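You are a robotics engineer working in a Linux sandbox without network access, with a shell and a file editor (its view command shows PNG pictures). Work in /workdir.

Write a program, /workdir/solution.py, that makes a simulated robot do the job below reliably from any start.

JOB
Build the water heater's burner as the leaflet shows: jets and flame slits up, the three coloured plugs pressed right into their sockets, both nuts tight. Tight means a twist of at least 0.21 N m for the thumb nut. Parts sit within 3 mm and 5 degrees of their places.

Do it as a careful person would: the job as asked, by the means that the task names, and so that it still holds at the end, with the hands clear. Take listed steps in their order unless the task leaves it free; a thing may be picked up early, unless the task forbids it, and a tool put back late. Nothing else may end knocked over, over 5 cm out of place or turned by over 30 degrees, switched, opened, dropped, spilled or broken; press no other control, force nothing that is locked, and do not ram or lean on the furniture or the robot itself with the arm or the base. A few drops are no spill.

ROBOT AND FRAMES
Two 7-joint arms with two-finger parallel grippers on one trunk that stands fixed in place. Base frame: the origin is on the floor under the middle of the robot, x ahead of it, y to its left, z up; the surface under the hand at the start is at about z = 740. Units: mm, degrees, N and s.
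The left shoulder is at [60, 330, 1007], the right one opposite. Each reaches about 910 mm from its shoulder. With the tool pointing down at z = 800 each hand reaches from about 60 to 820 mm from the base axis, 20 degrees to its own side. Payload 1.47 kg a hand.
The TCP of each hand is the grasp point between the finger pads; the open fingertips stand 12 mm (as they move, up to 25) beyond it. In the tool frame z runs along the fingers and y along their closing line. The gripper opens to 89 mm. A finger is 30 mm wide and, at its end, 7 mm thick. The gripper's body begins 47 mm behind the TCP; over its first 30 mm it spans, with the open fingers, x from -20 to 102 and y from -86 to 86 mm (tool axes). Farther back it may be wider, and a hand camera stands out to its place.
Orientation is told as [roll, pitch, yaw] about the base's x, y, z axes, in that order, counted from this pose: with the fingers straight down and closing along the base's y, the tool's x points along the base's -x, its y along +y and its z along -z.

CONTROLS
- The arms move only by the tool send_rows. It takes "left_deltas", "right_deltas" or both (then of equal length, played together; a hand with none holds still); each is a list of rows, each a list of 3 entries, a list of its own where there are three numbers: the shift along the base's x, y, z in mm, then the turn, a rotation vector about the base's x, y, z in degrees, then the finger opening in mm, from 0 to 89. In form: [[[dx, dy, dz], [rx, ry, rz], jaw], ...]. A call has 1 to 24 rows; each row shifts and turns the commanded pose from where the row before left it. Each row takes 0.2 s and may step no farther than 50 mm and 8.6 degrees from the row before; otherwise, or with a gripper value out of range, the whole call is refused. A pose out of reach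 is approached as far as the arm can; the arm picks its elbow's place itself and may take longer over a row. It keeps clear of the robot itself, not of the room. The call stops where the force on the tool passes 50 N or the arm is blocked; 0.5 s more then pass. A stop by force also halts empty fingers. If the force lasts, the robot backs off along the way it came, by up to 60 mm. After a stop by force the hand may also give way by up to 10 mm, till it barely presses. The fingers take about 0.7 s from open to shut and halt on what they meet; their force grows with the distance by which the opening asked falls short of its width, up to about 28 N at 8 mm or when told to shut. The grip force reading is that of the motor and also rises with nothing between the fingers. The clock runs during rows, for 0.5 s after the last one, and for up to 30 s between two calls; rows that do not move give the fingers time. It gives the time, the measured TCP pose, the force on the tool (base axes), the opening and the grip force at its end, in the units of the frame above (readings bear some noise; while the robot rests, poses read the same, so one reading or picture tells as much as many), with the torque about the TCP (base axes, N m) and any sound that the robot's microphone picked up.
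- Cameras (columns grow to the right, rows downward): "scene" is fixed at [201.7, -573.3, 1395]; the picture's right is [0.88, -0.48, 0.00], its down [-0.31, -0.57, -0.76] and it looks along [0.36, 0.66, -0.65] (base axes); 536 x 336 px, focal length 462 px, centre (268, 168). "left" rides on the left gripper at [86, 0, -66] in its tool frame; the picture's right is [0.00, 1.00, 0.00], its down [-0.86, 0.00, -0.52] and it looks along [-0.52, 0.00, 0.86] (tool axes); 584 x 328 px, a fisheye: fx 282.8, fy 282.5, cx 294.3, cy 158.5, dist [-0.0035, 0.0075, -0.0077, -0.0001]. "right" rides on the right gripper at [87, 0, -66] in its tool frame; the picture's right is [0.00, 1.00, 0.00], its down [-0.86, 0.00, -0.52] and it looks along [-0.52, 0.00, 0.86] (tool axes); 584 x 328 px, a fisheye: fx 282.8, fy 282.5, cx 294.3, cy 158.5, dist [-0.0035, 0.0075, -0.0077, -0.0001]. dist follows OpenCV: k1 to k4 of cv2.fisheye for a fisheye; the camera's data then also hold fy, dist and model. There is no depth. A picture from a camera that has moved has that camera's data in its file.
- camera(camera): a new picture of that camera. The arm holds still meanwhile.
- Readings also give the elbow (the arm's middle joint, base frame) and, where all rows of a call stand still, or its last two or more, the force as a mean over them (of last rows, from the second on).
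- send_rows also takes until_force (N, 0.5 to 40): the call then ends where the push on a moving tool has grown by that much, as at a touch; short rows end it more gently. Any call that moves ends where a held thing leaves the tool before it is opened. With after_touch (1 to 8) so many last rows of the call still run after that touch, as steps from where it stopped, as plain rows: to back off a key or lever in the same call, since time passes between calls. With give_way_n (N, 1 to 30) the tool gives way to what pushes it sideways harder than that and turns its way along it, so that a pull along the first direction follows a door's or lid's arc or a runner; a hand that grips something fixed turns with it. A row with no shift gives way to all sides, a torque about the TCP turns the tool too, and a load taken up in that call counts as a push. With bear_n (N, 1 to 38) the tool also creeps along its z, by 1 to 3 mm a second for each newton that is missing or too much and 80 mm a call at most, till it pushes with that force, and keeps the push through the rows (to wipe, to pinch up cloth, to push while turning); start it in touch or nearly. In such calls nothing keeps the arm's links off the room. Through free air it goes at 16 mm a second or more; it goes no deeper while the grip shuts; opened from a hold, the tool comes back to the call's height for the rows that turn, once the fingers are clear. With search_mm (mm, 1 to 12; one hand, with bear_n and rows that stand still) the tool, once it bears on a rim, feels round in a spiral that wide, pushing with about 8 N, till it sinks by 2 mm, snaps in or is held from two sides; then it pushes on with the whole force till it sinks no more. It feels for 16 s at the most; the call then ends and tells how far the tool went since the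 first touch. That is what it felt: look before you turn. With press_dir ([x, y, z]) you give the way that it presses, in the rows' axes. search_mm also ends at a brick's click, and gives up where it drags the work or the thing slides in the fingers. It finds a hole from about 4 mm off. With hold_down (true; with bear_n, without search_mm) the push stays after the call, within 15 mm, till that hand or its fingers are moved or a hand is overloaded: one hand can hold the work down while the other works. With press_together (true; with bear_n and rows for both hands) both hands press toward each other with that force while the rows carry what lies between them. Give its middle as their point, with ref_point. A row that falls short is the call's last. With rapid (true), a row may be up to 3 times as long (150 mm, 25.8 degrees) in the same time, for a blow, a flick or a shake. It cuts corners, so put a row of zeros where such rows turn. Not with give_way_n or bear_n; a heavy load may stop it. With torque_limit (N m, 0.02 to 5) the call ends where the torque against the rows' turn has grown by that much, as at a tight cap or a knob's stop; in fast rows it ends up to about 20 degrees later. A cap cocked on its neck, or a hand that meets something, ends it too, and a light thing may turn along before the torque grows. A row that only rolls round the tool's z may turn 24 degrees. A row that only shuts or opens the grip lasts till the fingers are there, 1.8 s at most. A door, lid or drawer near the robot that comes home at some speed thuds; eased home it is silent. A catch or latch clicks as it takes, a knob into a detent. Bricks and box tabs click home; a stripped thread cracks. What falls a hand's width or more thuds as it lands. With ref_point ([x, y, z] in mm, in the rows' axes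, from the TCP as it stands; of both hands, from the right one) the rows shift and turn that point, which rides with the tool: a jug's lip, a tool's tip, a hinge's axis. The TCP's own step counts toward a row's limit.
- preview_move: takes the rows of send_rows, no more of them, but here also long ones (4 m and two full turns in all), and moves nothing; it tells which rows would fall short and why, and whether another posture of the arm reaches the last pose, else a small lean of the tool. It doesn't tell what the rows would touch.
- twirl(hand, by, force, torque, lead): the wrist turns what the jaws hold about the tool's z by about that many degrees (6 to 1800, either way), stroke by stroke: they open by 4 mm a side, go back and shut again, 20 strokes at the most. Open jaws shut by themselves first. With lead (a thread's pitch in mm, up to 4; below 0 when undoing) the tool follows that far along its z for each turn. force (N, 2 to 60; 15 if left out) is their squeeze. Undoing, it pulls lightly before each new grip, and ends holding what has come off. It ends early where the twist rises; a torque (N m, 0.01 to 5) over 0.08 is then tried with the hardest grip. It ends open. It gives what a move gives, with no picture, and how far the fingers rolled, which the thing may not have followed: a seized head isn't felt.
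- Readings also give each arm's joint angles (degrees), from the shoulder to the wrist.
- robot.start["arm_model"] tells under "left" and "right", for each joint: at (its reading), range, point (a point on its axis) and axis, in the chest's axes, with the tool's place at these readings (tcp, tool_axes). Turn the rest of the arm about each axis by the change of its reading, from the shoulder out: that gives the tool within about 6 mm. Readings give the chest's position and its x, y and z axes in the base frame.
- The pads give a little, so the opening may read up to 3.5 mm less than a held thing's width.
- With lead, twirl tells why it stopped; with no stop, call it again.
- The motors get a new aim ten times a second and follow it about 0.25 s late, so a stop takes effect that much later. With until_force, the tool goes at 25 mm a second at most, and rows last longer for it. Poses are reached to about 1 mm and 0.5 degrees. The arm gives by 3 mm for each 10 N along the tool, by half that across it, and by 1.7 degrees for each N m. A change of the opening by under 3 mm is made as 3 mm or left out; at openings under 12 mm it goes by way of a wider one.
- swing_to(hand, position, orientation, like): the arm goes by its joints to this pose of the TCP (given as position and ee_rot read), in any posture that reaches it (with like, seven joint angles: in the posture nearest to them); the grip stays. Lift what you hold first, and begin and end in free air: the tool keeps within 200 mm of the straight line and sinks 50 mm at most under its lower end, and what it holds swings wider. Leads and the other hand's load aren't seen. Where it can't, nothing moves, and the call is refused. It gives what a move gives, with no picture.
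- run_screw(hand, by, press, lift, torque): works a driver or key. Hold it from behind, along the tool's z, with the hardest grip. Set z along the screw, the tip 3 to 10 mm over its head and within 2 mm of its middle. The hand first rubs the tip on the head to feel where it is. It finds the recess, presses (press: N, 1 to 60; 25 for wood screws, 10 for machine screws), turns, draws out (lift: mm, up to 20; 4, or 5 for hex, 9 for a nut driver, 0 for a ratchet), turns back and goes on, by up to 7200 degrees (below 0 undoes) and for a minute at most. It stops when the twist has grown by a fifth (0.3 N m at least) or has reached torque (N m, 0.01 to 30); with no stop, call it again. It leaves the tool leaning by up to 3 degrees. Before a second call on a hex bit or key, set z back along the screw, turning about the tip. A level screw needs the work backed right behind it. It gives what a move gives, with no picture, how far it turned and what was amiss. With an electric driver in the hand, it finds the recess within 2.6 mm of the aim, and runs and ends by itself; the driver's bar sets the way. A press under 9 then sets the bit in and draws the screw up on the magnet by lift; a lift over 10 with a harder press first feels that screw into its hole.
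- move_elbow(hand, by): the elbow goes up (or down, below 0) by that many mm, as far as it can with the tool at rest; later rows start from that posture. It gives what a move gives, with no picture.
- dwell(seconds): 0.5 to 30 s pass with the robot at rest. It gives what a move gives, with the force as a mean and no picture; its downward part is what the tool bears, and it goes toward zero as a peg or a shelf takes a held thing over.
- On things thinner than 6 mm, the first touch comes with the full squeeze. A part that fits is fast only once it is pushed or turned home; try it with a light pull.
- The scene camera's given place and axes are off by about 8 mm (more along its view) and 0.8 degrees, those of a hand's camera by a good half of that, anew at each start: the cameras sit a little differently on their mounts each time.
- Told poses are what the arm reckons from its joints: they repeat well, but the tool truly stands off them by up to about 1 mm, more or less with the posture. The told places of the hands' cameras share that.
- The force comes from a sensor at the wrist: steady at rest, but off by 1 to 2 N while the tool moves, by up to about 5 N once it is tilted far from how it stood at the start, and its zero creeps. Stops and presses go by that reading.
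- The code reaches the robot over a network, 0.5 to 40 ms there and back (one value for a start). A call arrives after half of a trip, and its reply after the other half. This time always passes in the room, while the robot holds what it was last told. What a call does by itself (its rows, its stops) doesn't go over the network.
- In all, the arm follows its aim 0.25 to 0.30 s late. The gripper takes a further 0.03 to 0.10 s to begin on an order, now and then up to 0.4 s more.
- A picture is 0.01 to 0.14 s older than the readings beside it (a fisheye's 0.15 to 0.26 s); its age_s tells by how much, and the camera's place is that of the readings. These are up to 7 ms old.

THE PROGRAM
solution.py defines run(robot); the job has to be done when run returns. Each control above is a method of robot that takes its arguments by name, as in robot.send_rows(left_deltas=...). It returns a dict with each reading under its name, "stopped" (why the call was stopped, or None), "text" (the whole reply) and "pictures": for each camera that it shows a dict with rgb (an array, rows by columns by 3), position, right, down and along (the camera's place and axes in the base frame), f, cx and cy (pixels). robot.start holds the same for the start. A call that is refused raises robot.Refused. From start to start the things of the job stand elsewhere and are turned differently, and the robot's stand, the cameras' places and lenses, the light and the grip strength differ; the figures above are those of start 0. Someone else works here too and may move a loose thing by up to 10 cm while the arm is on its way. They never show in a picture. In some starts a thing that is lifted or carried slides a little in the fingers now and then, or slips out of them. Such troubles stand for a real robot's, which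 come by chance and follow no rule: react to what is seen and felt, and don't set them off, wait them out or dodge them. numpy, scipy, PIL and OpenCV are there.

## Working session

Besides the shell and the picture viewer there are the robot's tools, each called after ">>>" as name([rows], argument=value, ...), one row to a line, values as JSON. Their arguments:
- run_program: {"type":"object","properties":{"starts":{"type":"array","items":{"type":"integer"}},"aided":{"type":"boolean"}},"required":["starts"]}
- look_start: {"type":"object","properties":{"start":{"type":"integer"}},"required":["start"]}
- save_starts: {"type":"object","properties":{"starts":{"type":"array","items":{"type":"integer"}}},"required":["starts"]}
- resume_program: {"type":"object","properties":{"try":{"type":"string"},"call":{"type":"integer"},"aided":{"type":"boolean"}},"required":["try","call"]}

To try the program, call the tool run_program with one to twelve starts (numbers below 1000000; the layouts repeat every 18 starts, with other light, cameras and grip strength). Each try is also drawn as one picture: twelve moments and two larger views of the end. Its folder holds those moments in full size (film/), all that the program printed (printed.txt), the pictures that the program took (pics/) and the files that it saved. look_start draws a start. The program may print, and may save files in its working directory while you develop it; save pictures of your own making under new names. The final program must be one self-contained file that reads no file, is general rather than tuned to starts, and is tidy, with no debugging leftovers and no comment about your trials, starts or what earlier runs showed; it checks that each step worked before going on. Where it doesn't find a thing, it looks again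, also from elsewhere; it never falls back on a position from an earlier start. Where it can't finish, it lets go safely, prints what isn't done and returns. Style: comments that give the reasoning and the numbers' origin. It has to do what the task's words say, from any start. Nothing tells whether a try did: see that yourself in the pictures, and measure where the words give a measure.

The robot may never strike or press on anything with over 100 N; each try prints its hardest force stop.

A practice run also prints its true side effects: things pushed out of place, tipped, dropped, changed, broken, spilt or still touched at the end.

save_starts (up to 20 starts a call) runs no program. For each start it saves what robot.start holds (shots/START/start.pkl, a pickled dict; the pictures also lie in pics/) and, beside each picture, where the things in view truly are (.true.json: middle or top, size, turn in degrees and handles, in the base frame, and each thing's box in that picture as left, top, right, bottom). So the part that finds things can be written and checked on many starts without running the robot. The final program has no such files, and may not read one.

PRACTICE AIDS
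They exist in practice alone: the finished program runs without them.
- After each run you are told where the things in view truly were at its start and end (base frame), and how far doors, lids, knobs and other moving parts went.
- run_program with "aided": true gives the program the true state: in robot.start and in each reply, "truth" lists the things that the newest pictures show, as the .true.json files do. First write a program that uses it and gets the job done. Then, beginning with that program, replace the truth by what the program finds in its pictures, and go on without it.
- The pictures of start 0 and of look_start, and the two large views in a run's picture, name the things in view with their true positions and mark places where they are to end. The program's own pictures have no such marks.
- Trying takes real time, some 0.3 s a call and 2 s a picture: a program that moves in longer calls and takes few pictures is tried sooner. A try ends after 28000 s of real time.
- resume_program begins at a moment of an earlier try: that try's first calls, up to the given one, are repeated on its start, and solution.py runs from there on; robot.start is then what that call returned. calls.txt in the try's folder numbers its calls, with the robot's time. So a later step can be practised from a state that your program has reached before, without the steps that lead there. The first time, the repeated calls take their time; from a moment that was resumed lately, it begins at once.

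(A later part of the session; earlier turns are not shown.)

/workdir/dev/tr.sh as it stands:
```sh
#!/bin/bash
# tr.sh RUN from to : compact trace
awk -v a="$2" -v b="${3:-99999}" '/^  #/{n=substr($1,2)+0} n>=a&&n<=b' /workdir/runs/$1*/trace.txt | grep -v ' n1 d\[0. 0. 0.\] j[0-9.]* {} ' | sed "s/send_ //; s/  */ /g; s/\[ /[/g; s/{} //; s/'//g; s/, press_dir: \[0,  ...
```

```bash
cd /workdir; dev/tr.sh 023_start5 578 590 260 | grep -v "^ fit\|^ tru"; echo ------; dev/tr.sh 023_start8 108 150 260 | grep -v "^ fit\|^ tru" | head -40; echo -----;  dev/tr.sh 023_start10 84 150 260 | grep -v "^ fit"
```

```text
 #578 l n17 d[-244.9 567.2 176.9] j46.7 -> p[523. -42.4 923.6] F[0.2 0.4 -0.7] T[-0.07, 0.03, 0.0] w46.8 q[-6 89 114 82 -92 115 -175]
 left hand out of reach, approached as far as the arm can: row 1 (row 1: joint 7 at its end (1 is at the shoulder); short by 33.0 mm and 4.0 degrees)
 #579 l n5 d[0.5 0.2 50. ] j46.7 {until_force: 15} -> p[523.3 -40.6 934.3] F[0. 0.2 -0.5] T[-0.03, 0.0, -0.01] w46.8 
 left hand out of reach, approached as far as the arm can: row 2 (row 2: joint 7 at its end (1 is at the shoulder); short by 10.0 mm and 0.0 degrees)
 #580 l n16 d[-243.3 560.6 165.7] j46.7 -> p[521.3 -35.6 935.2] F[-0.3 0. -0.9] T[0.02, -0.03, 0.0] w46.8 q[-8 85 112 83 -87 112 -175]
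 left hand out of reach, approached as far as the arm can: row 1 (row 1: joint 7 at its end (1 is at the shoulder); short by 34.0 mm and 4.0 degrees)
 #581 l n5 d[0.7 0.2 50. ] j46.7 {until_force: 15} -> p[522.3 -34.4 945.6] F[-0.2 0.7 -0.8] T[-0.09, -0.02, -0.01] w46.8 
 left hand out of reach, approached as far as the arm can: row 2 (row 2: joint 7 at its end (1 is at the shoulder); short by 10.0 mm and 0.0 degrees)
 #582 l n16 d[-242.3 554.4 154.4] j46.7 -> p[520.5 -29.4 945.7] F[0.2 0.8 -1. ] T[-0.12, 0.02, 0.01] w46.8 q[-8 85 114 82 -87 114 -175]
 left hand out of reach, approached as far as the arm can: row 1 (row 1: joint 7 at its end (1 is at the shoulder); short by 34.0 mm and 4.0 degrees)
 #583 l n5 d[1. 0.3 50. ] j46.7 {until_force: 15} -> p[521.1 -28.1 954.6] F[-0.1 0.2 -0.5] T[-0.04, -0.02, -0.01] w46.8 
 left hand out of reach, approached as far as the arm can: row 2 (row 2: joint 7 at its end (1 is at the shoulder); short by 11.0 mm and 0.0 degrees)
 #584 l n16 d[-241.1 548.1 145.4] j46.7 -> p[519.5 -23.5 955.7] F[0.3 0.5 -0.7] T[-0.07, 0.06, -0.01] w46.8 q[-8 86 116 83 -88 116 -175]
 left hand out of reach, approached as far as the arm can: row 1 (row 1: joint 7 at its end (1 is at the shoulder); short by 33.0 mm and 4.0 degrees)
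 #585 l n5 d[1. 0.3 50. ] j46.7 {until_force: 15} -> p[519.8 -22. 964.2] F[-0.1 0.1 -0.9] T[-0.01, -0.02, -0.01] w46.8 
 left hand out of reach, approached as far as the arm can: row 2 (row 2: joint 7 at its end (1 is at the shoulder); short by 11.0 mm and 0.0 degrees)
 #586 l n16 d[-239.8 542. 135.8] j46.7 -> p[518.2 -17.2 964.1] F[0.1 0.2 -0.5] T[-0.03, 0.01, 0.0] w46.8 q[-8 86 118 82 -87 118 -175]
 left hand out of reach, approached as far as the arm can: row 1 (row 1: joint 7 at its end (1 is at the shoulder); short by 33.0 mm and 4.0 degrees)
Mishap(the arm cannot be drawn back) [free_hands:1369, retreat:1110, park:1100]
real s 1018
------
 #108 l n4 d[0. 0.4 1.8] j0.0 -> p[458.6 -114.3 777.9] F[-0.4 0.1 3.9] T[0.17, -0.14, -0.04] w18.0 
 #109 l n4 d[0.1 0.1 1.8] j0.0 -> p[458.9 -113.8 778.5] F[0.6 -0.3 -0.3] T[0.09, -0.02, -0.01] w18.0 
 #110 l n3 d[0. 0. 0.] j26.0 -> p[458.9 -113.8 778.5] F[0.5 -0.5 0.4] T[0.07, 0.04, -0.03] w25.7 
 #111 l n4 d[0. 0. 50.] j26.0 -> p[458.4 -113.5 829.2] F[0.5 -0.1 0.6] T[0.03, 0.03, -0.01] w25.7 
 confirm [-0.1 0.5 -0.3] [0.9 -0.9 0.1] 0.69 v113
 
white plug
 #114 l n24 d[-124.3 441.5 195.5] j26.0 -> p[333.4 327.9 1024.9] F[0.8 -0.4 0.4] T[0.05, 0.11, 0.0] w25.7 q[-30 -40 22 138 14 84 -40]
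 #115 l n10 d[-53.4 192.1 75.1] j26.0 -> p[280.1 521. 1099.9] F[0.3 -0.6 0.1] T[0.09, 0.03, -0.01] w25.7 
 #116 r n15 d[421.4 284.3 -241.6] j81.0 -> p[701.4 -235. 858.8] F[0.4 -0.6 0.2] T[0.09, 0.04, -0.01] w80.9 q[-10 50 32 66 -25 75 1]
 #119 r n3 d[-17.9 51. -44.6] j81.0 -> p[683.4 -183.6 814.4] F[-0.1 -0.5 -0.5] T[0.06, -0.01, -0.01] w80.9 
 pick [-0.1 0.4 -0.1] 1.5 0.52 0.59 v121
 #122 r n1 d[0.4 -0.4 -20.6] j81.0 -> p[684.1 -183.8 793.5] F[-0.2 -0.1 -0.1] T[0.01, -0.04, -0.01] w80.9 
 #123 r n10 d[-0.3 -0.2 -29.7] j81.0 {until_force: 5} -> p[683.8 -184.3 763. ] F[0.1 -0.1 -0.1] T[0.01, 0.0, 0.0] w80.9 
 #124 r n3 d[0. 0. 0.] j0.0 -> p[683.8 -184.4 763. ] F[0.1 -0.3 -0.1] T[0.04, 0.01, 0.0] w60.1 
 #125 r n4 d[-0.1 0.6 50.8] j0.0 -> p[683.5 -183.8 814.5] F[-0.3 -0.1 -0.5] T[0.01, -0.03, -0.01] w60.1 
 held [-0.2 -0.4 1.2] 0.49 [-0.9 -0.5 0.6] -6.2 0.53 v127
 #128 r n18 d[-316.3 309. -0.6] j0.0 -> p[366.7 126. 813.2] F[0.2 -0.5 0.2] T[0.07, 0.03, -0.01] w60.1 q[19 37 42 102 -27 56 43]
 held [1.6 -0.2 -0.7] 0.39 [4.6 0. -2.6] 0.1 0.48 v130
 #131 r n11 d[0.7 -0.8 -42.9] j0.0 {until_force: 5} -> p[368.6 125.2 770.2] F[0.2 -0.6 0. ] T[0.09, 0.03, -0.01] w60.1 
 #132 r n6 d[-0.9 -0.1 -8.7] j0.0 {until_force: 3} -> p[367.5 125.1 762.9] F[-0.3 -0.2 0. ] T[0.01, -0.02, -0.01] w60.1 the force on the tool changed by as much as was asked; the commanded pose n
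 #133 r n3 d[0. 0. 0.] j68.1 -> p[367.5 125.2 762.9] F[0.3 -0.6 0.2] T[0.08, 0.05, -0.01] w67.6 
 #134 r n4 d[-0.2 0.4 50. ] j68.1 -> p[367. 125.4 813.4] F[-0.1 -0.4 -0.2] T[0.05, -0.03, -0.02] w67.6 
 #135 r n21 d[-57.8 -27.4 50.5] j38.0 -> p[312.3 98.9 862.2] F[-0.2 -0.1 0. ] T[0.02, 0.0, 0.03] w37.5 q[59 39 20 86 -41 97 144]
 right hand out of reach, approached as far as the arm can: row 21 (row 21: the arm would meet the other arm; short by 3.0 mm and 5.0 degrees)
 #136 r n17 d[-32.3 -618.9 237.8] j38.0 -> p[280.4 -520.3 1100.3] F[0.1 -0.3 -0.2] T[0.05, 0.02, -0.01] w37.5 q[33 -58 -38 123 -33 104 40]
 #137 r swing n0 d j {hand: right, position: [280.4, -520.3, 1100.3], orientation: [-0.09999999999999377, 0.200000000000013, 140.0], like: [np.float64(-40.80831492464867), -35, 0, 127, 0, 89, 0]} -> p[280. -520.2 1099.9] F[-0.3 -0.4 -0.3] T[0.05, -0.04, -0.01]
 #138 r n17 d[29.2 618.2 -236. ] j38.0 -> p[308.4 75.3 872.4] F[-0.5 0. 0.1] T[0.03, -0.03, 0.03] w37.5 q[67 33 9 92 -35 93 146]
 right hand out of reach, approached as far as the arm can: row 17 (row 17: the arm would meet the other arm; short by 26.0 mm and 2.0 degrees)
white plug: the arm cannot reach its work
 #139 r n16 d[-28.4 -595.3 227.6] j38.0 -> p[279.3 -520.7 1100.5] F[-0.1 0. -0.3] T[0.01, -0.04, 0.0] w37.5 q[45 -66 -39 122 -39 112 49]
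 #140 r swing n0 d j {hand: right, position: [279.3, -520.7, 1100.5], orientation: [-0.49999999999999434, -0.09999999999999377, 140.0], like: [np.float64(-41.00973373410966), -35, 0, 127, 0, 89, 0]} -> p[279.7 -521. 1100.1] F[0.1 -0.7 0.2] T[0.08, 0.01, 0.0] w
 #141 l n11 d[30.2 -71. -50.8] j89.0 -> p[310.6 448.7 1049.2] F[0.8 -0.4 0.3] T[0.02, 0.14, 0.03] w88.7 
 #144 l n5 d[-0.1 -168.8 0. ] j89.0 -> p[310. 279.8 1049.1] F[0.8 -0.5 0.1] T[0.04, 0.13, 0.05] w88.7 
 #147 l n5 d[0.6 -169.8 0.3] j89.0 -> p[310.5 109.1 1049.5] F[0.7 -0.7 0.3] T[0.06, 0.11, 0.05] w88.7 
 #150 l n5 d[179.9 0.4 -0.6] j89.0 -> p[490.8 110.3 1048.9] F[0.8 -0.1 -0.1] T[-0.02, 0.11, 0.01] w88.7 
-----
 #85 r n24 d[-268.3 -327.4 114.1] j89.0 -> p[346. -436.2 1072.6] F[-0.5 0.3 -0.4] T[-0.04, -0.05, 0.01] w88.8 q[-147 41 143 125 -20 92 6]
 #86 r n6 d[-66. -83.8 27.4] j89.0 -> p[280.8 -520. 1100.5] F[-0.2 0.8 -0.3] T[-0.09, -0.03, 0.01] w88.8 
 #87 r swing n0 d j {hand: right, position: [280.8, -520.0, 1100.5], orientation: [0.09999999999999377, 0.09999999999999377, 139.9], like: [np.float64(-40.712233608788445), -35, 0, 127, 0, 89, 0]} -> p[281. -520.2 1100.9] F[-0.3 0.4 -0.5] T[-0.06, -0.03, 0.0] 
 
jet manifold
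 #88 r n24 d[408.1 477.8 -230.5] j41.0 -> p[688.9 -42.2 870.5] F[-0.4 0.8 -0.6] T[-0.03, -0.05, -0.04] w41.6 q[1 48 24 71 13 57 -85]
 #91 r n4 d[55.1 4.7 -44.4] j41.0 -> p[743.5 -37.8 826. ] F[-0.5 0.6 -0.4] T[-0.04, -0.07, -0.04] w41.6 
 pick [0.6 0.3 0.4] 0.3 0.54 0.73 v93
 #94 r n1 d[1. 0.5 -20.6] j41.0 -> p[744.7 -36.8 805. ] F[-0.7 0.7 -0.9] T[-0.02, -0.08, -0.05] w41.6 
 #95 r n10 d[-0.3 -0.4 -29.6] j41.0 {until_force: 5} -> p[744.7 -36.9 775.7] F[-0.6 0.4 -0.6] T[0.0, -0.05, -0.04] w41.6 
 #96 r n3 d[0. 0. 0.] j0.0 -> p[744.8 -36.8 775.3] F[-0.6 0.4 -1. ] T[0.03, -0.06, -0.04] w18.1 
 #97 r n4 d[-0.4 -0.4 50.1] j0.0 -> p[744.7 -37.9 825.2] F[-0.7 0.2 -2.4] T[0.04, -0.08, -0.06] w18.1 
 tru jet manifold in tool [-19.6 0.2 13.1] size [190.0, 18.0, 26.0]
 held [-0.2 0.5 -1.3] 0.5 [-0.3 0.5 -0.9] -2.0 0.55 v99
jet manifold: there is no free way for the hand
 #100 r n3 d[0. 0. 0.] j0.0 -> p[744.8 -37.7 825.1] F[-0.6 0.3 -2.1] T[0.03, -0.07, -0.05] w18.1 
 #101 r n10 d[0.2 0. 50. ] j0.0 {until_force: 15} -> p[744.9 -37.7 874.9] F[-0.9 0.6 -2.5] T[0.01, -0.09, -0.07] w18.1 
Mishap(there is no free way for the hand) [complete:1378, free_hands:1368, put_aside:1270, lay_down:1255, travel:1116, move:1091]
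real s 310
```

```bash
cd /workdir && dev/tr.sh 023_start5 540 578 230 | grep -v "^ fit\|^ tru" | grep "q\[\|reach\|nut"; echo ------; grep -n "reach\|: the\|: there" runs/023_start9/trace.txt | cut -c1-200 | head -20;  dev/tr.sh 023_start9 745 795 200 | grep "q\[\|reach\|nut" | head -20; echo -----; grep "reach" runs/023_start11/trace.txt | cut -c1-200 | head -4; dev/tr.sh 023_start11 125 142 200 | grep "q\["
```

```text
 #568 l twirl n0 d j {hand: left, by: 1800, force: 20, torque: 0.3, lead: 1.0} -> p[525.7 -53.6 865.9] F[0.1 0.4 -0.9] T[-0.06, 0.03, 0.0] w39.3 q[5 40 44 89 -29 63 -161]
 #569 l twirl n0 d j {hand: left, by: 1800, force: 20, torque: 0.3, lead: 1.0} -> p[524.7 -52.5 862.6] F[0.1 0.5 -0.5] T[-0.07, 0.02, 0.0] w40.0 q[5 40 44 89 -29 63 -162]
 #570 l twirl n0 d j {hand: left, by: 1800, force: 20, torque: 0.3, lead: 1.0} -> p[525.3 -52.9 861.5] F[-0.3 0.9 -0.8] T[-0.13, -0.04, -0.01] w38.7 the twist at the wrist rose to the torque asked for q[15 35 30 90 -19 60 -90]
 #573 l n20 d[0. 0. 0.] j46.7 -> p[526.3 -52.1 911.2] F[-0.9 0.4 -0.4] T[-0.04, -0.12, 0.0] w46.8 q[-6 86 108 81 -88 109 -175]
 left hand out of reach, approached as far as the arm can: row 15 (row 15: joint 7 at its end (1 is at the shoulder); short by 1.0 mm and 7.0 degrees)
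 #576 l n17 d[-246.2 572.3 188.8] j46.7 -> p[524.4 -47.4 912.1] F[0.1 0.4 -0.9] T[-0.05, 0.02, -0.01] w46.8 q[-7 85 108 82 -87 109 -175]
 left hand out of reach, approached as far as the arm can: row 1 (row 1: joint 7 at its end (1 is at the shoulder); short by 33.0 mm and 4.0 degrees)
 left hand out of reach, approached as far as the arm can: row 2 (row 2: joint 7 at its end (1 is at the shoulder); short by 5.0 mm and 0.0 degrees)
 #578 l n17 d[-244.9 567.2 176.9] j46.7 -> p[523. -42.4 923.6] F[0.2 0.4 -0.7] T[-0.07, 0.03, 0.0] w46.8 q[-6 89 114 82 -92 115 -175]
 left hand out of reach, approached as far as the arm can: row 1 (row 1: joint 7 at its end (1 is at the shoulder); short by 33.0 mm and 4.0 degrees)
------
194:blue plug: the fingers did not close on the part
351:red plug: the red is not where it was
554:bar 3: there is no free way for the hand
849:      fingers rolled: 85.0 | strokes: 3 | stopped: the twist at the wrist rose to the torque asked for
854:      left hand out of reach, approached as far as the arm can: row 14 (row 14: joint 7 at its end (1 is at the shoulder); short by 0.0 mm and 3.0 degrees)
862:      left hand out of reach, approached as far as the arm can: row 1 (row 1: joint 7 at its end (1 is at the shoulder); short by 4.0 mm and 7.0 degrees)
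864:      left hand out of reach, approached as far as the arm can: row 1 (row 1: joint 7 at its end (1 is at the shoulder); short by 29.0 mm and 4.0 degrees)
865:thumb nut 2: the arm cannot be drawn back
867:      left hand out of reach, approached as far as the arm can: row 1 (row 1: joint 7 at its end (1 is at the shoulder); short by 34.0 mm and 5.0 degrees)
869:      left hand out of reach, approached as far as the arm can: row 2 (row 2: joint 7 at its end (1 is at the shoulder); short by 9.0 mm and 0.0 degrees)
871:      left hand out of reach, approached as far as the arm can: row 1 (row 1: joint 7 at its end (1 is at the shoulder); short by 35.0 mm and 5.0 degrees)
873:      left hand out of reach, approached as far as the arm can: row 2 (row 2: joint 7 at its end (1 is at the shoulder); short by 9.0 mm and 0.0 degrees)
875:      left hand out of reach, approached as far as the arm can: row 1 (row 1: joint 7 at its end (1 is at the shoulder); short by 34.0 mm and 5.0 degrees)
877:      left hand out of reach, approached as far as the arm can: row 2 (row 2: joint 7 at its end (1 is at the shoulder); short by 9.0 mm and 0.0 degrees)
879:      left hand out of reach, approached as far as the arm can: row 1 (row 1: joint 7 at its end (1 is at the shoulder); short by 34.0 mm and 5.0 degrees)
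881:      left hand out of reach, approached as far as the arm can: row 2 (row 2: joint 7 at its end (1 is at the shoulder); short by 10.0 mm and 0.0 degrees)
883:      left hand out of reach, approached as far as the arm can: row 1 (row 1: joint 7 at its end (1 is at the shoulder); short by 36.0 mm and 5.0 degrees)
885:      left hand out of reach, approached as far as the arm can: row 2 (row 2: joint 7 at its end (1 is at the shoulder); short by 10.0 mm and 0.0 degrees)
887:      left hand out of reach, approached as far as the arm can: row 1 (row 1: joint 7 at its end (1 is at the shoulder); short by 35.0 mm and 5.0 degrees)
 #750 r n17 d[0. 0. -25.4] j0.0 {until_force: 7} -> p[623.1 -147. 855.9] F[-0.3 0.7 3.3] T[0.02, 0.1, 0.05] w22.0 q[-22 34 31 104 38 48 68]
thumb nut 1
 #761 l n17 d[329.2 -458.8 -236.8] j51.0 -> p[609.5 61.4 862.8] F[-0.4 -0.9 0.4] T[0.13, -0.07, 0.01] w50.8 q[-3 39 39 87 -26 62 131]
 tru thumb nut in tool [-0.8 0.4 20.7] size [28.0, 28.0, 14.0]
 tru thumb nut in tool [-0.5 -0.3 21. ] size [28.0, 28.0, 14.0]
 tru thumb nut in tool [-0.2 0.5 20.8] size [28.0, 28.0, 14.0]
 #784 l twirl n0 d j {hand: left, by: 1800, force: 20, torque: 0.3, lead: 1.0} -> p[623.1 13.8 867. ] F[-0.8 -1.3 0.1] T[0.18, -0.13, -0.01] w41.3 q[1 47 42 75 -32 68 -164]
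 #785 l twirl n0 d j {hand: left, by: 1800, force: 20, torque: 0.3, lead: 1.0} -> p[622.9 13.7 865.7] F[-0.7 -0.9 0.3] T[0.13, -0.12, 0.01] w39.2 q[3 45 38 76 -28 66 -157]
 #786 l twirl n0 d j {hand: left, by: 1800, force: 20, torque: 0.3, lead: 1.0} -> p[622.5 13.3 865.9] F[-0.7 -1. 0.4] T[0.15, -0.11, 0.0] w39.2 the twist at the wrist rose to the torque asked for q[11
 #789 l n24 d[0. 0. 0.] j47.2 -> p[622.7 14.7 915.3] F[-0.5 -0.6 0.2] T[0.08, -0.1, 0.01] w47.2 q[-10 79 101 68 -83 103 -175]
 left hand out of reach, approached as far as the arm can: row 14 (row 14: joint 7 at its end (1 is at the shoulder); short by 0.0 mm and 3.0 degrees)
 fit confirm nut v[791] match 0.72 moved [-0.3 0.7 2.3] rot [-0.1 -0.3 -0.1] at [623.1 15.3 837.7]
thumb nut 2
 #792 l n24 d[29.1 92. -31.5] j51.0 -> p[622.2 14.5 915.5] F[-0.6 -0.9 0.4] T[0.14, -0.11, 0.0] w51.1 q[-10 79 100 68 -83 103 -175]
 left hand out of reach, approached as far as the arm can: row 1 (row 1: joint 7 at its end (1 is at the shoulder); short by 4.0 mm and 7.0 degrees)
 #793 l n16 d[-342.2 505.5 184.5] j51.0 -> p[617.1 23.7 918.4] F[-0.4 -0.7 0.2] T[0.11, -0.08, 0.01] w51.1 q[-12 82 105 71 -87 106 -175]
 left hand out of reach, approached as far as the arm can: row 1 (row 1: joint 7 at its end (1 is at the shoulder); short by 29.0 mm and 4.0 degrees)
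thumb nut 2: the arm cannot be drawn back
 #794 l n16 d[-337.1 496.3 181.6] j51.0 -> p[615.3 28.3 919.1] F[-0.6 -0.7 0.4] T[0.1, -0.1, 0.0] w51.1 q[-13 82 105 72 -86 106 -175]
 left hand out of reach, approached as far as the arm can: row 1 (row 1: joint 7 at its end (1 is at the shoulder); short by 34.0 mm and 5.0 degrees)
-----
      right hand out of reach, approached as far as the arm can: row 10 (row 10: the arm would meet the other arm; short by 2.0 mm and 6.0 degrees)
      right hand out of reach, approached as far as the arm can: row 18 (row 18: the arm would meet the other arm; short by 13.0 mm and 1.0 degrees)
white plug: the arm cannot reach its work
      right hand out of reach, approached as far as the arm can: row 18 (row 18: the arm would meet the other arm; short by 15.0 mm and 1.0 degrees)
 #128 r n24 d[-169.7 238.1 91.6] j0.0 -> p[470.5 77.2 910. ] F[0. -0.5 -0.2] T[0.07, 0.0, 0.02] w14.8 q[5 31 49 96 -27 63 -34]
 #136 r n24 d[-35.4 -22.3 42.1] j38.0 -> p[372.5 145.3 858.7] F[0.4 1.8 -0.7] T[-0.25, -0.01, -0.14] w37.5 q[48 32 24 97 -51 70 73]
 #138 r n18 d[-80. -656. 236.1] j38.0 -> p[280.2 -518.3 1099.1] F[0.3 -0.3 -0.6] T[0.03, 0.04, 0.01] w37.5 q[33 -58 -38 124 -33 104 41]
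 #140 r n18 d[76.6 653.5 -234.9] j38.0 -> p[355.7 122.9 868.4] F[0.4 2.7 -1. ] T[-0.31, -0.04, -0.26] w37.5 q[42 36 41 99 -67 88 138]
 #141 r n18 d[-75.7 -642.9 231.6] j38.0 -> p[279.8 -520.8 1101.5] F[0. -0.1 -0.1] T[0.01, 0.0, 0.02] w37.5 q[18 -49 -34 124 -25 98 30]
```

```bash
cd /workdir && wc -l src/*.py && cat src/h_job.py
```

```text
  137 src/a_geom.py
   72 src/b_parts.py
  182 src/c_view.py
  178 src/d_find.py
   76 src/e_map.py
  152 src/f_arm.py
  223 src/g_plan.py
  369 src/h_job.py
 1389 total


# ---------------------------------------------------------------------------------------------
# The job.
# ---------------------------------------------------------------------------------------------


class Mishap(Exception):
    """A try at a step has gone wrong."""


class Step:
    """A part's place in the frame's axes. `entry` is how high above it the part first meets the
    frame, `yaws` are the turns that are as good, and `push` is the force that seats it."""

    def __init__(self, name, kind, place, entry, inside, yaws, push):
        self.name, self.kind, self.entry, self.inside, self.push = name, kind, entry, inside, push
        self.places = [place @ turn(2, yaw) for yaw in yaws]


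# In the leaflet's order.
STEPS = [Step("jet manifold", MANIFOLDS, shift(z=FLOOR), 12.4, 7, (0, 180), 5),
         *[Step(colour + " plug", PLUG_KINDS[colour], shift(x, SOCKET_Y, SOCKET_TOP), PIN, 10.3, range(0, 360, 20), 32)
           for colour, (x, _) in SOCKETS.items()],
         *[Step(f"bar {n + 1}", BARS, shift(x, 0, SLOT_BOTTOM), 20.5, 12, (90, 270), 8) for n, x in enumerate(SLOTS)],
         Step("clamp strap", STRAPS, shift(z=POST_TOP), STUD_TOP - POST_TOP, 11, (0, 180), 10),
         *[Step(f"thumb nut {n + 1}", NUTS, shift(x, 0, POST_TOP + 9), STUD_TOP - POST_TOP - 9, 9, range(0, 360, 45), 4)
           for n, x in enumerate((-STUD_X, STUD_X))]]
SURVEY = ((400, 390), (400, 220), (400, 50), (580, 50), (580, 220), (580, 390), (760, 390), (760, 220), (760, 50))
SURVEY_SHIFTS = ((0, 0), (-50, 60), (-20, -50))
PECKS = [(0, 0), *circle(0, 0, 0, 1.1, 6)[:, :2], *circle(0, 0, 0, 2.2, 12)[:, :2]]
SOLID = [kind.shape for kind in NEEDED]
SEEN = 0.35  # a shape that is there matches by 0.5 or more


def camera_at(x, y, z, yaw, pitch=31):
    """The tool's pose that puts its camera at a point; at 31 degrees of pitch it looks straight down."""
    return shift(x, y, z) @ turn(2, yaw) @ turn(1, pitch) @ DOWN @ shift(-86, 0, 66)


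def parked(side):
    return shift(280, 520 * side, 1100) @ turn(2, 180 + 40 * side) @ DOWN


def above(tool):
    return shift(*lift_way(tool)) @ tool


class Job:
    def __init__(self, robot):
        self.arms = {arm.side: arm for arm in (Arm(robot, "left"), Arm(robot, "right"))}
        self.things = []  # everything on the table
        self.frame = None
        self.built = {}  # the parts in the burner, with their poses in the frame's axes
        self.load = None  # the part in a hand
        self.surveys = 0

    def around(self, thing=None):
        """The things that stand about, but for one and for what is being carried."""
        return [other for other in self.things if other is not thing and other is not self.load]

    # Moving ------------------------------------------------------------------------------------

    def move(self, arm, goal):
        """Takes a hand to a pose through free air; returns whether the arm could follow."""
        if max(gap(arm.tool, goal)) < 3:
            return True
        load = None if arm.held is None else apply(arm.held, self.load.shape.corners)
        way = plan_way(arm.tool, goal, arm.side, arm.jaw or arm.width, self.around(), load)
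        if way is None:
            raise Mishap("there is no free way for the hand")
        if not arm.follow(way) and arm.stopped != "out of reach":
            raise Mishap(f"the hand was stopped on its way ({arm.stopped})")
        return max(gap(arm.tool, goal)) < 6

    def park(self, arm):
        """Draws an arm back and unwinds it; a loaded hand stays over the table."""
        loaded = shift(390, 220 * arm.side, 1010) @ turn(2, 180 - 20 * arm.side) @ DOWN
        if not self.move(arm, parked(arm.side) if arm.held is None else loaded):
            raise Mishap("the arm cannot be drawn back")
        arm.unwind()

    def retreat(self, arm):
        """Gets a hand out of whatever it has run into: it rises till there is a free way back."""
        for _ in range(5):
            try:
                return self.park(arm)
            except Mishap:
                arm.go(above(arm.tool), 10, until_force=15)
        self.park(arm)

    def travel(self, arm, goal, fresh=False):
        """Takes a hand to its work, with the other one out of the way and no joint at its end."""
        self.park(self.arms[-arm.side])
        # Past 90 degrees the shoulder is about to turn over, and would soon meet its end.
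        if not self.move(arm, goal) or abs(arm.joints[[0, 2]]).max() > (90 if fresh else 165):
            self.park(arm)
            if not self.move(arm, goal):
                raise Mishap("the arm cannot reach its work")

    # Looking -----------------------------------------------------------------------------------

    def overview(self, arm):
        """Pictures of one half of the table, from above everything on it; each time from other places."""
        arm.jaw, views = OPEN, []
        dx, dy = SURVEY_SHIFTS[self.surveys % len(SURVEY_SHIFTS)]
        for x, y in SURVEY:
            arm.go(camera_at(x + dx, (y + dy) * arm.side, 1150, 180))
            views.append(arm.look())
        arm.go(parked(arm.side))
        return views

    def survey(self):
        """Takes stock anew."""
        self.surveys += 1
        views = [view for arm in self.arms.values() for view in self.overview(arm)]
        known = find_leaflets(views)
        found = find(FRAMES, 1, views, known)
        poses = [self.frame.pose, *[thing.pose for thing in found]]
        pose, match = max((fit(FRAME, pose, nearest(views, pose, 5)) for pose in poses), key=lambda result: result[1])
        print("   survey", len(poses), (pose - self.frame.pose)[:2, 3], round(match, 2))
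        self.set_frame(pose)
        needed = {kind: count - sum(thing.kind is kind for thing in [self.frame, *self.built]) for kind, count in NEEDED.items()}
        self.things = take_stock(views, [*known, self.frame, *self.built], {k: n for k, n in needed.items() if n})
        print("   stock", [(t.kind.name, t.pose[:3, 3].round().astype(int).tolist()) for t in self.things if t.kind is self.step.kind and t not in self.built])

    def begin(self):
        """Learns the cameras' true places and takes stock."""
        for arm in self.arms.values():
            arm.go(shift(z=max(0, 1060 - arm.tool[2, 3])) @ arm.tool)
            arm.go(parked(arm.side))
        views = {arm: self.overview(arm) for arm in self.arms.values()}
        for own in views.values():
            place_camera(own)
            balance_camera(own)
        every = sum(views.values(), [])
        self.things = find_leaflets(every)
        pose = find(FRAMES, 1, every, self.things)[0].pose
        for arm, own in views.items():
            # A camera that is turned on its mount sees the frame elsewhere from each side.
            close = []
            for yaw in heading(pose[:3, 3] - shoulder(arm.side)) + np.array([60, 180, 300]):
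                for share in np.arange(0, 0.5, 0.05):  # as nearly above it as the arm reaches
                    spot = pose[:3, 3] + share * (shoulder(arm.side) - pose[:3, 3])
                    tool = camera_at(*spot[:2], 1050, yaw, 20)
                    if posture(shift(z=30) @ tool, arm.side):
                        self.travel(arm, tool)
                        close.append(arm.look())
                        break
            self.park(arm)
            for widths in ((5, 4, 3, 2, 1.5), (2, 1.5, 1)):
                pose, _ = fit(FRAME, pose, close + nearest(own, pose, 3), widths=widths, mount_doubt=(0, 0, 0, 0.5, 0.5, 0.5))
                place_camera(own)
        self.things = take_stock(every, self.things, NEEDED)
        self.frame = next(thing for thing in self.things if thing.kind is FRAMES)

    def set_frame(self, seen):
        """The frame carries along the parts in it."""
        self.frame.pose = shift(*seen[:2, 3], TABLE) @ turn(2, heading(seen[:, 0]))
        for thing, place in self.built.items():
            thing.pose = self.frame.pose @ place

    def check_frame(self, view):
        """Finds the frame and returns its pose as the camera sees it:
        height and tilt are left free, which takes up the errors of arm and camera."""
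        hiding = [*self.built, *([self.load] if self.load else [])]
        seen, match = fit(FRAME, self.frame.pose, [view], (2, 2, 1.5, 0.3, 0.3, 1), others=hiding, widths=(5, 3, 2, 1.3, 1, 1))
        if match < SEEN:
            raise Mishap("the frame is not where it was")
        self.set_frame(seen)
        return seen

    def check_load(self, arm, view):
        """Fits the part in the fingers with the hand's own camera. It may have slid down, and swivelled
        about the pads; a plug is tilted on its way, so for a plug "down" can be any way along the pads."""
        thing, taken = self.load, arm.tool @ arm.taken
        pads = shift(*apply(arm.tool, [0, 0, 15])) @ turn(2, heading(arm.tool[:3, 1]) - 90)
        pads = pads @ turn(0, np.degrees(np.arcsin(arm.tool[2, 1])))
        free = 3 if thing.kind.name in SOCKETS else 0.7
        pose, match = fit(thing.shape, taken, [view], (min(free, 1.5), 0.3, 1.5, 0.2, 0.5, 0.3), pads, widths=(4, 3, 2, 1.3, 1, 1))
        guesses = itertools.product((0, -5, 5) if free > 1 else (0,), (0, -4, -8), (0, -6, 6, -14, 14, -25, 25))
        slid, better = max((fit(thing.shape, pads @ shift(x, 0, z) @ turn(1, swivel) @ inv(pads) @ taken, [view],
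                                (free, 0.3, 3, 0.2, 4, 0.3), pads, widths=(4, 2, 1.3, 1)) for x, z, swivel in guesses),
                           key=lambda result: result[1])
        change = inv(pads) @ slid @ inv(taken) @ pads
        print("   held", (inv(pads) @ pose @ inv(taken) @ pads)[:3, 3], round(match, 2), change[:3, 3], round(rotvec(change)[1], 1), round(better, 2))
        if better > match + 0.15 and max(gap(change, shift())) > 2.5:
            print("   SLID", change[:3, 3], round(rotvec(change)[1], 1), round(match, 2), round(better, 2))
            pose, arm.taken = slid, inv(arm.tool) @ slid
        thing.pose, arm.held = pose, inv(arm.tool) @ pose

    # Handling ----------------------------------------------------------------------------------

    def pick(self, arm, thing, grasp):
        tool = thing.pose @ grasp.tool
        roomy = [opening for opening in grasp.opening + np.array([0, 5, 10, 15])
                 if opening <= OPEN and clearance(tool, arm.side, opening, self.around(thing), lift_way(tool))[0] > 5]
        arm.jaw = max(roomy, default=grasp.opening)
        # The camera sees a grasp edge-on, so it also looks from one side.
        aside = max((shift(z=z) @ above(tool) @ shift(y=y) for z in (45, 20) for y in (55, -55)),
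                    key=lambda pose: clearance(pose, arm.side, arm.jaw, self.around())[0])
        views = []
        for pose in (aside, above(tool)):
            self.travel(arm, pose, pose is aside)
            views.append(arm.look())
        near = [t for t in self.around(thing) if t.shape in SOLID and gap(t.pose, thing.pose)[0] < 150]
        pose, match = look_closely(thing, views, near)
        last = fit(thing.shape, pose, views[-1:], (1, 1, 0, 0, 0, 0), others=near, widths=(1.3, 1))[1]
        print("   pick", (pose - thing.pose)[:3, 3], round(gap(pose, thing.pose)[1], 1), round(match, 2), round(last, 2))
        if match < 0.2:
            raise Mishap(f"the {thing.kind.name} is not where it was")
        thing.pose = pose
        tool = shift(z=TABLE - spot_of(thing)[2, 3]) @ pose @ grasp.tool
        arm.go(shift(*0.6 * lift_way(tool)) @ tool)
        arm.go(tool, 3, until_force=5)
        if gap(arm.tool, tool)[0] > 4:
            raise Mishap("the fingers met something on their way down")
        arm.grip(0)
        if not -4 < arm.width - grasp.width < 3:
            arm.grip(grasp.opening)
            raise Mishap("the fingers did not close on the part")
        self.load, arm.held, arm.taken = thing, inv(grasp.level), inv(grasp.level)
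        if not arm.go(above(tool), 15):
            raise Mishap(f"the part did not come up ({arm.stopped})")
        self.check_load(arm, arm.look())

    def release(self, arm):
        arm.press(0)
        self.load.pose = arm.tool @ arm.held
        arm.grip(min(arm.width + 8, OPEN))
        self.load = arm.held = None
        arm.go(above(arm.tool), 15)

    def lay_down(self, arm, tool):
        self.travel(arm, above(tool))
        self.check_load(arm, arm.look())
        lowest = apply(tool @ arm.held, self.load.shape.corners)[:, 2].min()
        tool = shift(z=TABLE - lowest) @ tool
        if arm.go(shift(z=6) @ tool, 4, until_force=5):
            arm.go(shift(z=-3) @ tool, 1.5, until_force=3)
        if arm.tool[2, 3] > tool[2, 3] + 8:
            raise Mishap("something lies where the part was to be laid down")
        self.release(arm)

    def put_aside(self, arm):
        """Lays down the part in the fingers, wherever there is room."""
        for spot in free_spots(self.load, self.around()):
            tool = spot @ inv(arm.taken)
            if stance_cost(tool, arm.side, arm.width + 8, self.around()) < 4:
                return self.lay_down(arm, tool)

    def snap_home(self, arm, regrip):
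        """Pushes a plug harder and harder till it snaps; a plug that slides in the fingers is taken anew."""
        for _ in range(3):
            for force in (14, 22, 30, 38):
                arm.press(force)
                if "snap" in arm.heard:
                    return
            arm.press(0)
            arm.grip(arm.width + 8)
            arm.go(regrip)
            arm.grip(0)
        raise Mishap("the plug did not snap home")

    def tighten(self, arm):
        """Runs a nut down its stud. One twirl gives a good two turns, and the thread takes six."""
        arm.press(0)
        for _ in range(6):
            arm.read(arm.robot.twirl(hand=arm.name, by=1800, force=20, torque=0.3, lead=1.0))
            if arm.stopped:
                break

    def confirm(self, arm, thing, place):
        view = arm.look()
        goal = self.check_frame(view) @ place
        pose, match = fit(thing.shape, goal, [view], (2, 2, 3, 2, 2, 2), others=[self.frame, *self.around(thing)][:0] + [self.frame] + [t for t in self.built if t is not thing], widths=(5, 3, 2, 1.3, 1, 1))
        print("   confirm", (pose - goal)[:3, 3], rotvec(pose @ inv(goal)), round(match, 2))

    def seat(self, arm, step, place):
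        thing, frame = self.load, self.frame.pose

        def tool_at(height):
            return shift(z=height) @ frame @ place @ inv(arm.held)

        def height():
            return (arm.tool @ arm.held - frame @ place)[2, 3]

        self.travel(arm, tool_at(max(STUD_TOP + 25 - apply(place, thing.shape.corners)[:, 2].min(), step.entry + 40)))
        for level in (step.entry + 8, step.entry + 3):
            view = arm.look()
            self.check_load(arm, view)
            frame = self.check_frame(view)
            if not arm.go(tool_at(level), 15):
                raise Mishap(f"the hand was stopped above the burner ({arm.stopped})")
        arm.heard = ""
        for offset in PECKS:
            arm.settle(shift(*offset) @ tool_at(step.entry + 3))
            arm.go(shift(z=-3 - height()) @ arm.tool, 1.5, until_force=7)
            print("   touch", round(height(), 1))
            if height() < step.inside:
                break
            arm.go(shift(z=3) @ arm.tool)
        else:
            raise Mishap("the part did not find its way in")
        wrist = arm.joints[6]
        if step.kind.name in SOCKETS:
            self.snap_home(arm, tool_at(5))
        else:
            arm.press(step.push)
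        if step.kind is NUTS:
            self.tighten(arm)
        print("   height", round(height(), 1))
        self.release(arm)
        if step.kind is NUTS:
            arm.roll_to(wrist)
        self.built[thing] = place
        thing.pose = self.frame.pose @ place
        self.confirm(arm, thing, place)

    def install(self, step):
        for _ in range(4):
            loose = [t for t in self.things if t.kind is step.kind and t not in self.built]
            for thing in sorted(loose, key=lambda t: abs(t.pose[1, 3])):
                targets = [self.frame.pose @ place for place in step.places]
                plan = plan_move(thing, targets, self.around(thing), GRASPS[step.kind])
                if plan:
                    break
            else:
                raise Mishap("there is no way to take the part" if loose else "the part is not to be seen")
            side, grasp, pose, final = plan
            place = inv(self.frame.pose) @ pose
            self.pick(self.arms[side], thing, grasp)
            if final:
                return self.seat(self.arms[side], step, place)
            self.lay_down(self.arms[side], pose @ grasp.level)
            thing.pose = pose
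        raise Mishap("the part could not be laid handily")

    def free_hands(self):
        for arm in self.arms.values():
            if arm.held is not None:
                arm.rest(3)
                if arm.width < 1.5:
                    self.load = arm.held = None
                else:
                    arm.press(0)
                    arm.go(above(arm.tool), 5, until_force=15)
                    self.put_aside(arm)
            self.retreat(arm)

    def complete(self, step):
        self.step = step
        for _ in range(3):
            try:
                return self.install(step)
            except Mishap as mishap:
                print(f"{step.name}: {mishap}"[:110])
                self.free_hands()
                self.survey()
        raise Mishap("gave up")


def run(robot):
    job = Job(robot)
    job.begin()
    for step in STEPS:
        print("   \n" + step.name)
        job.complete(step)
    job.free_hands()
```

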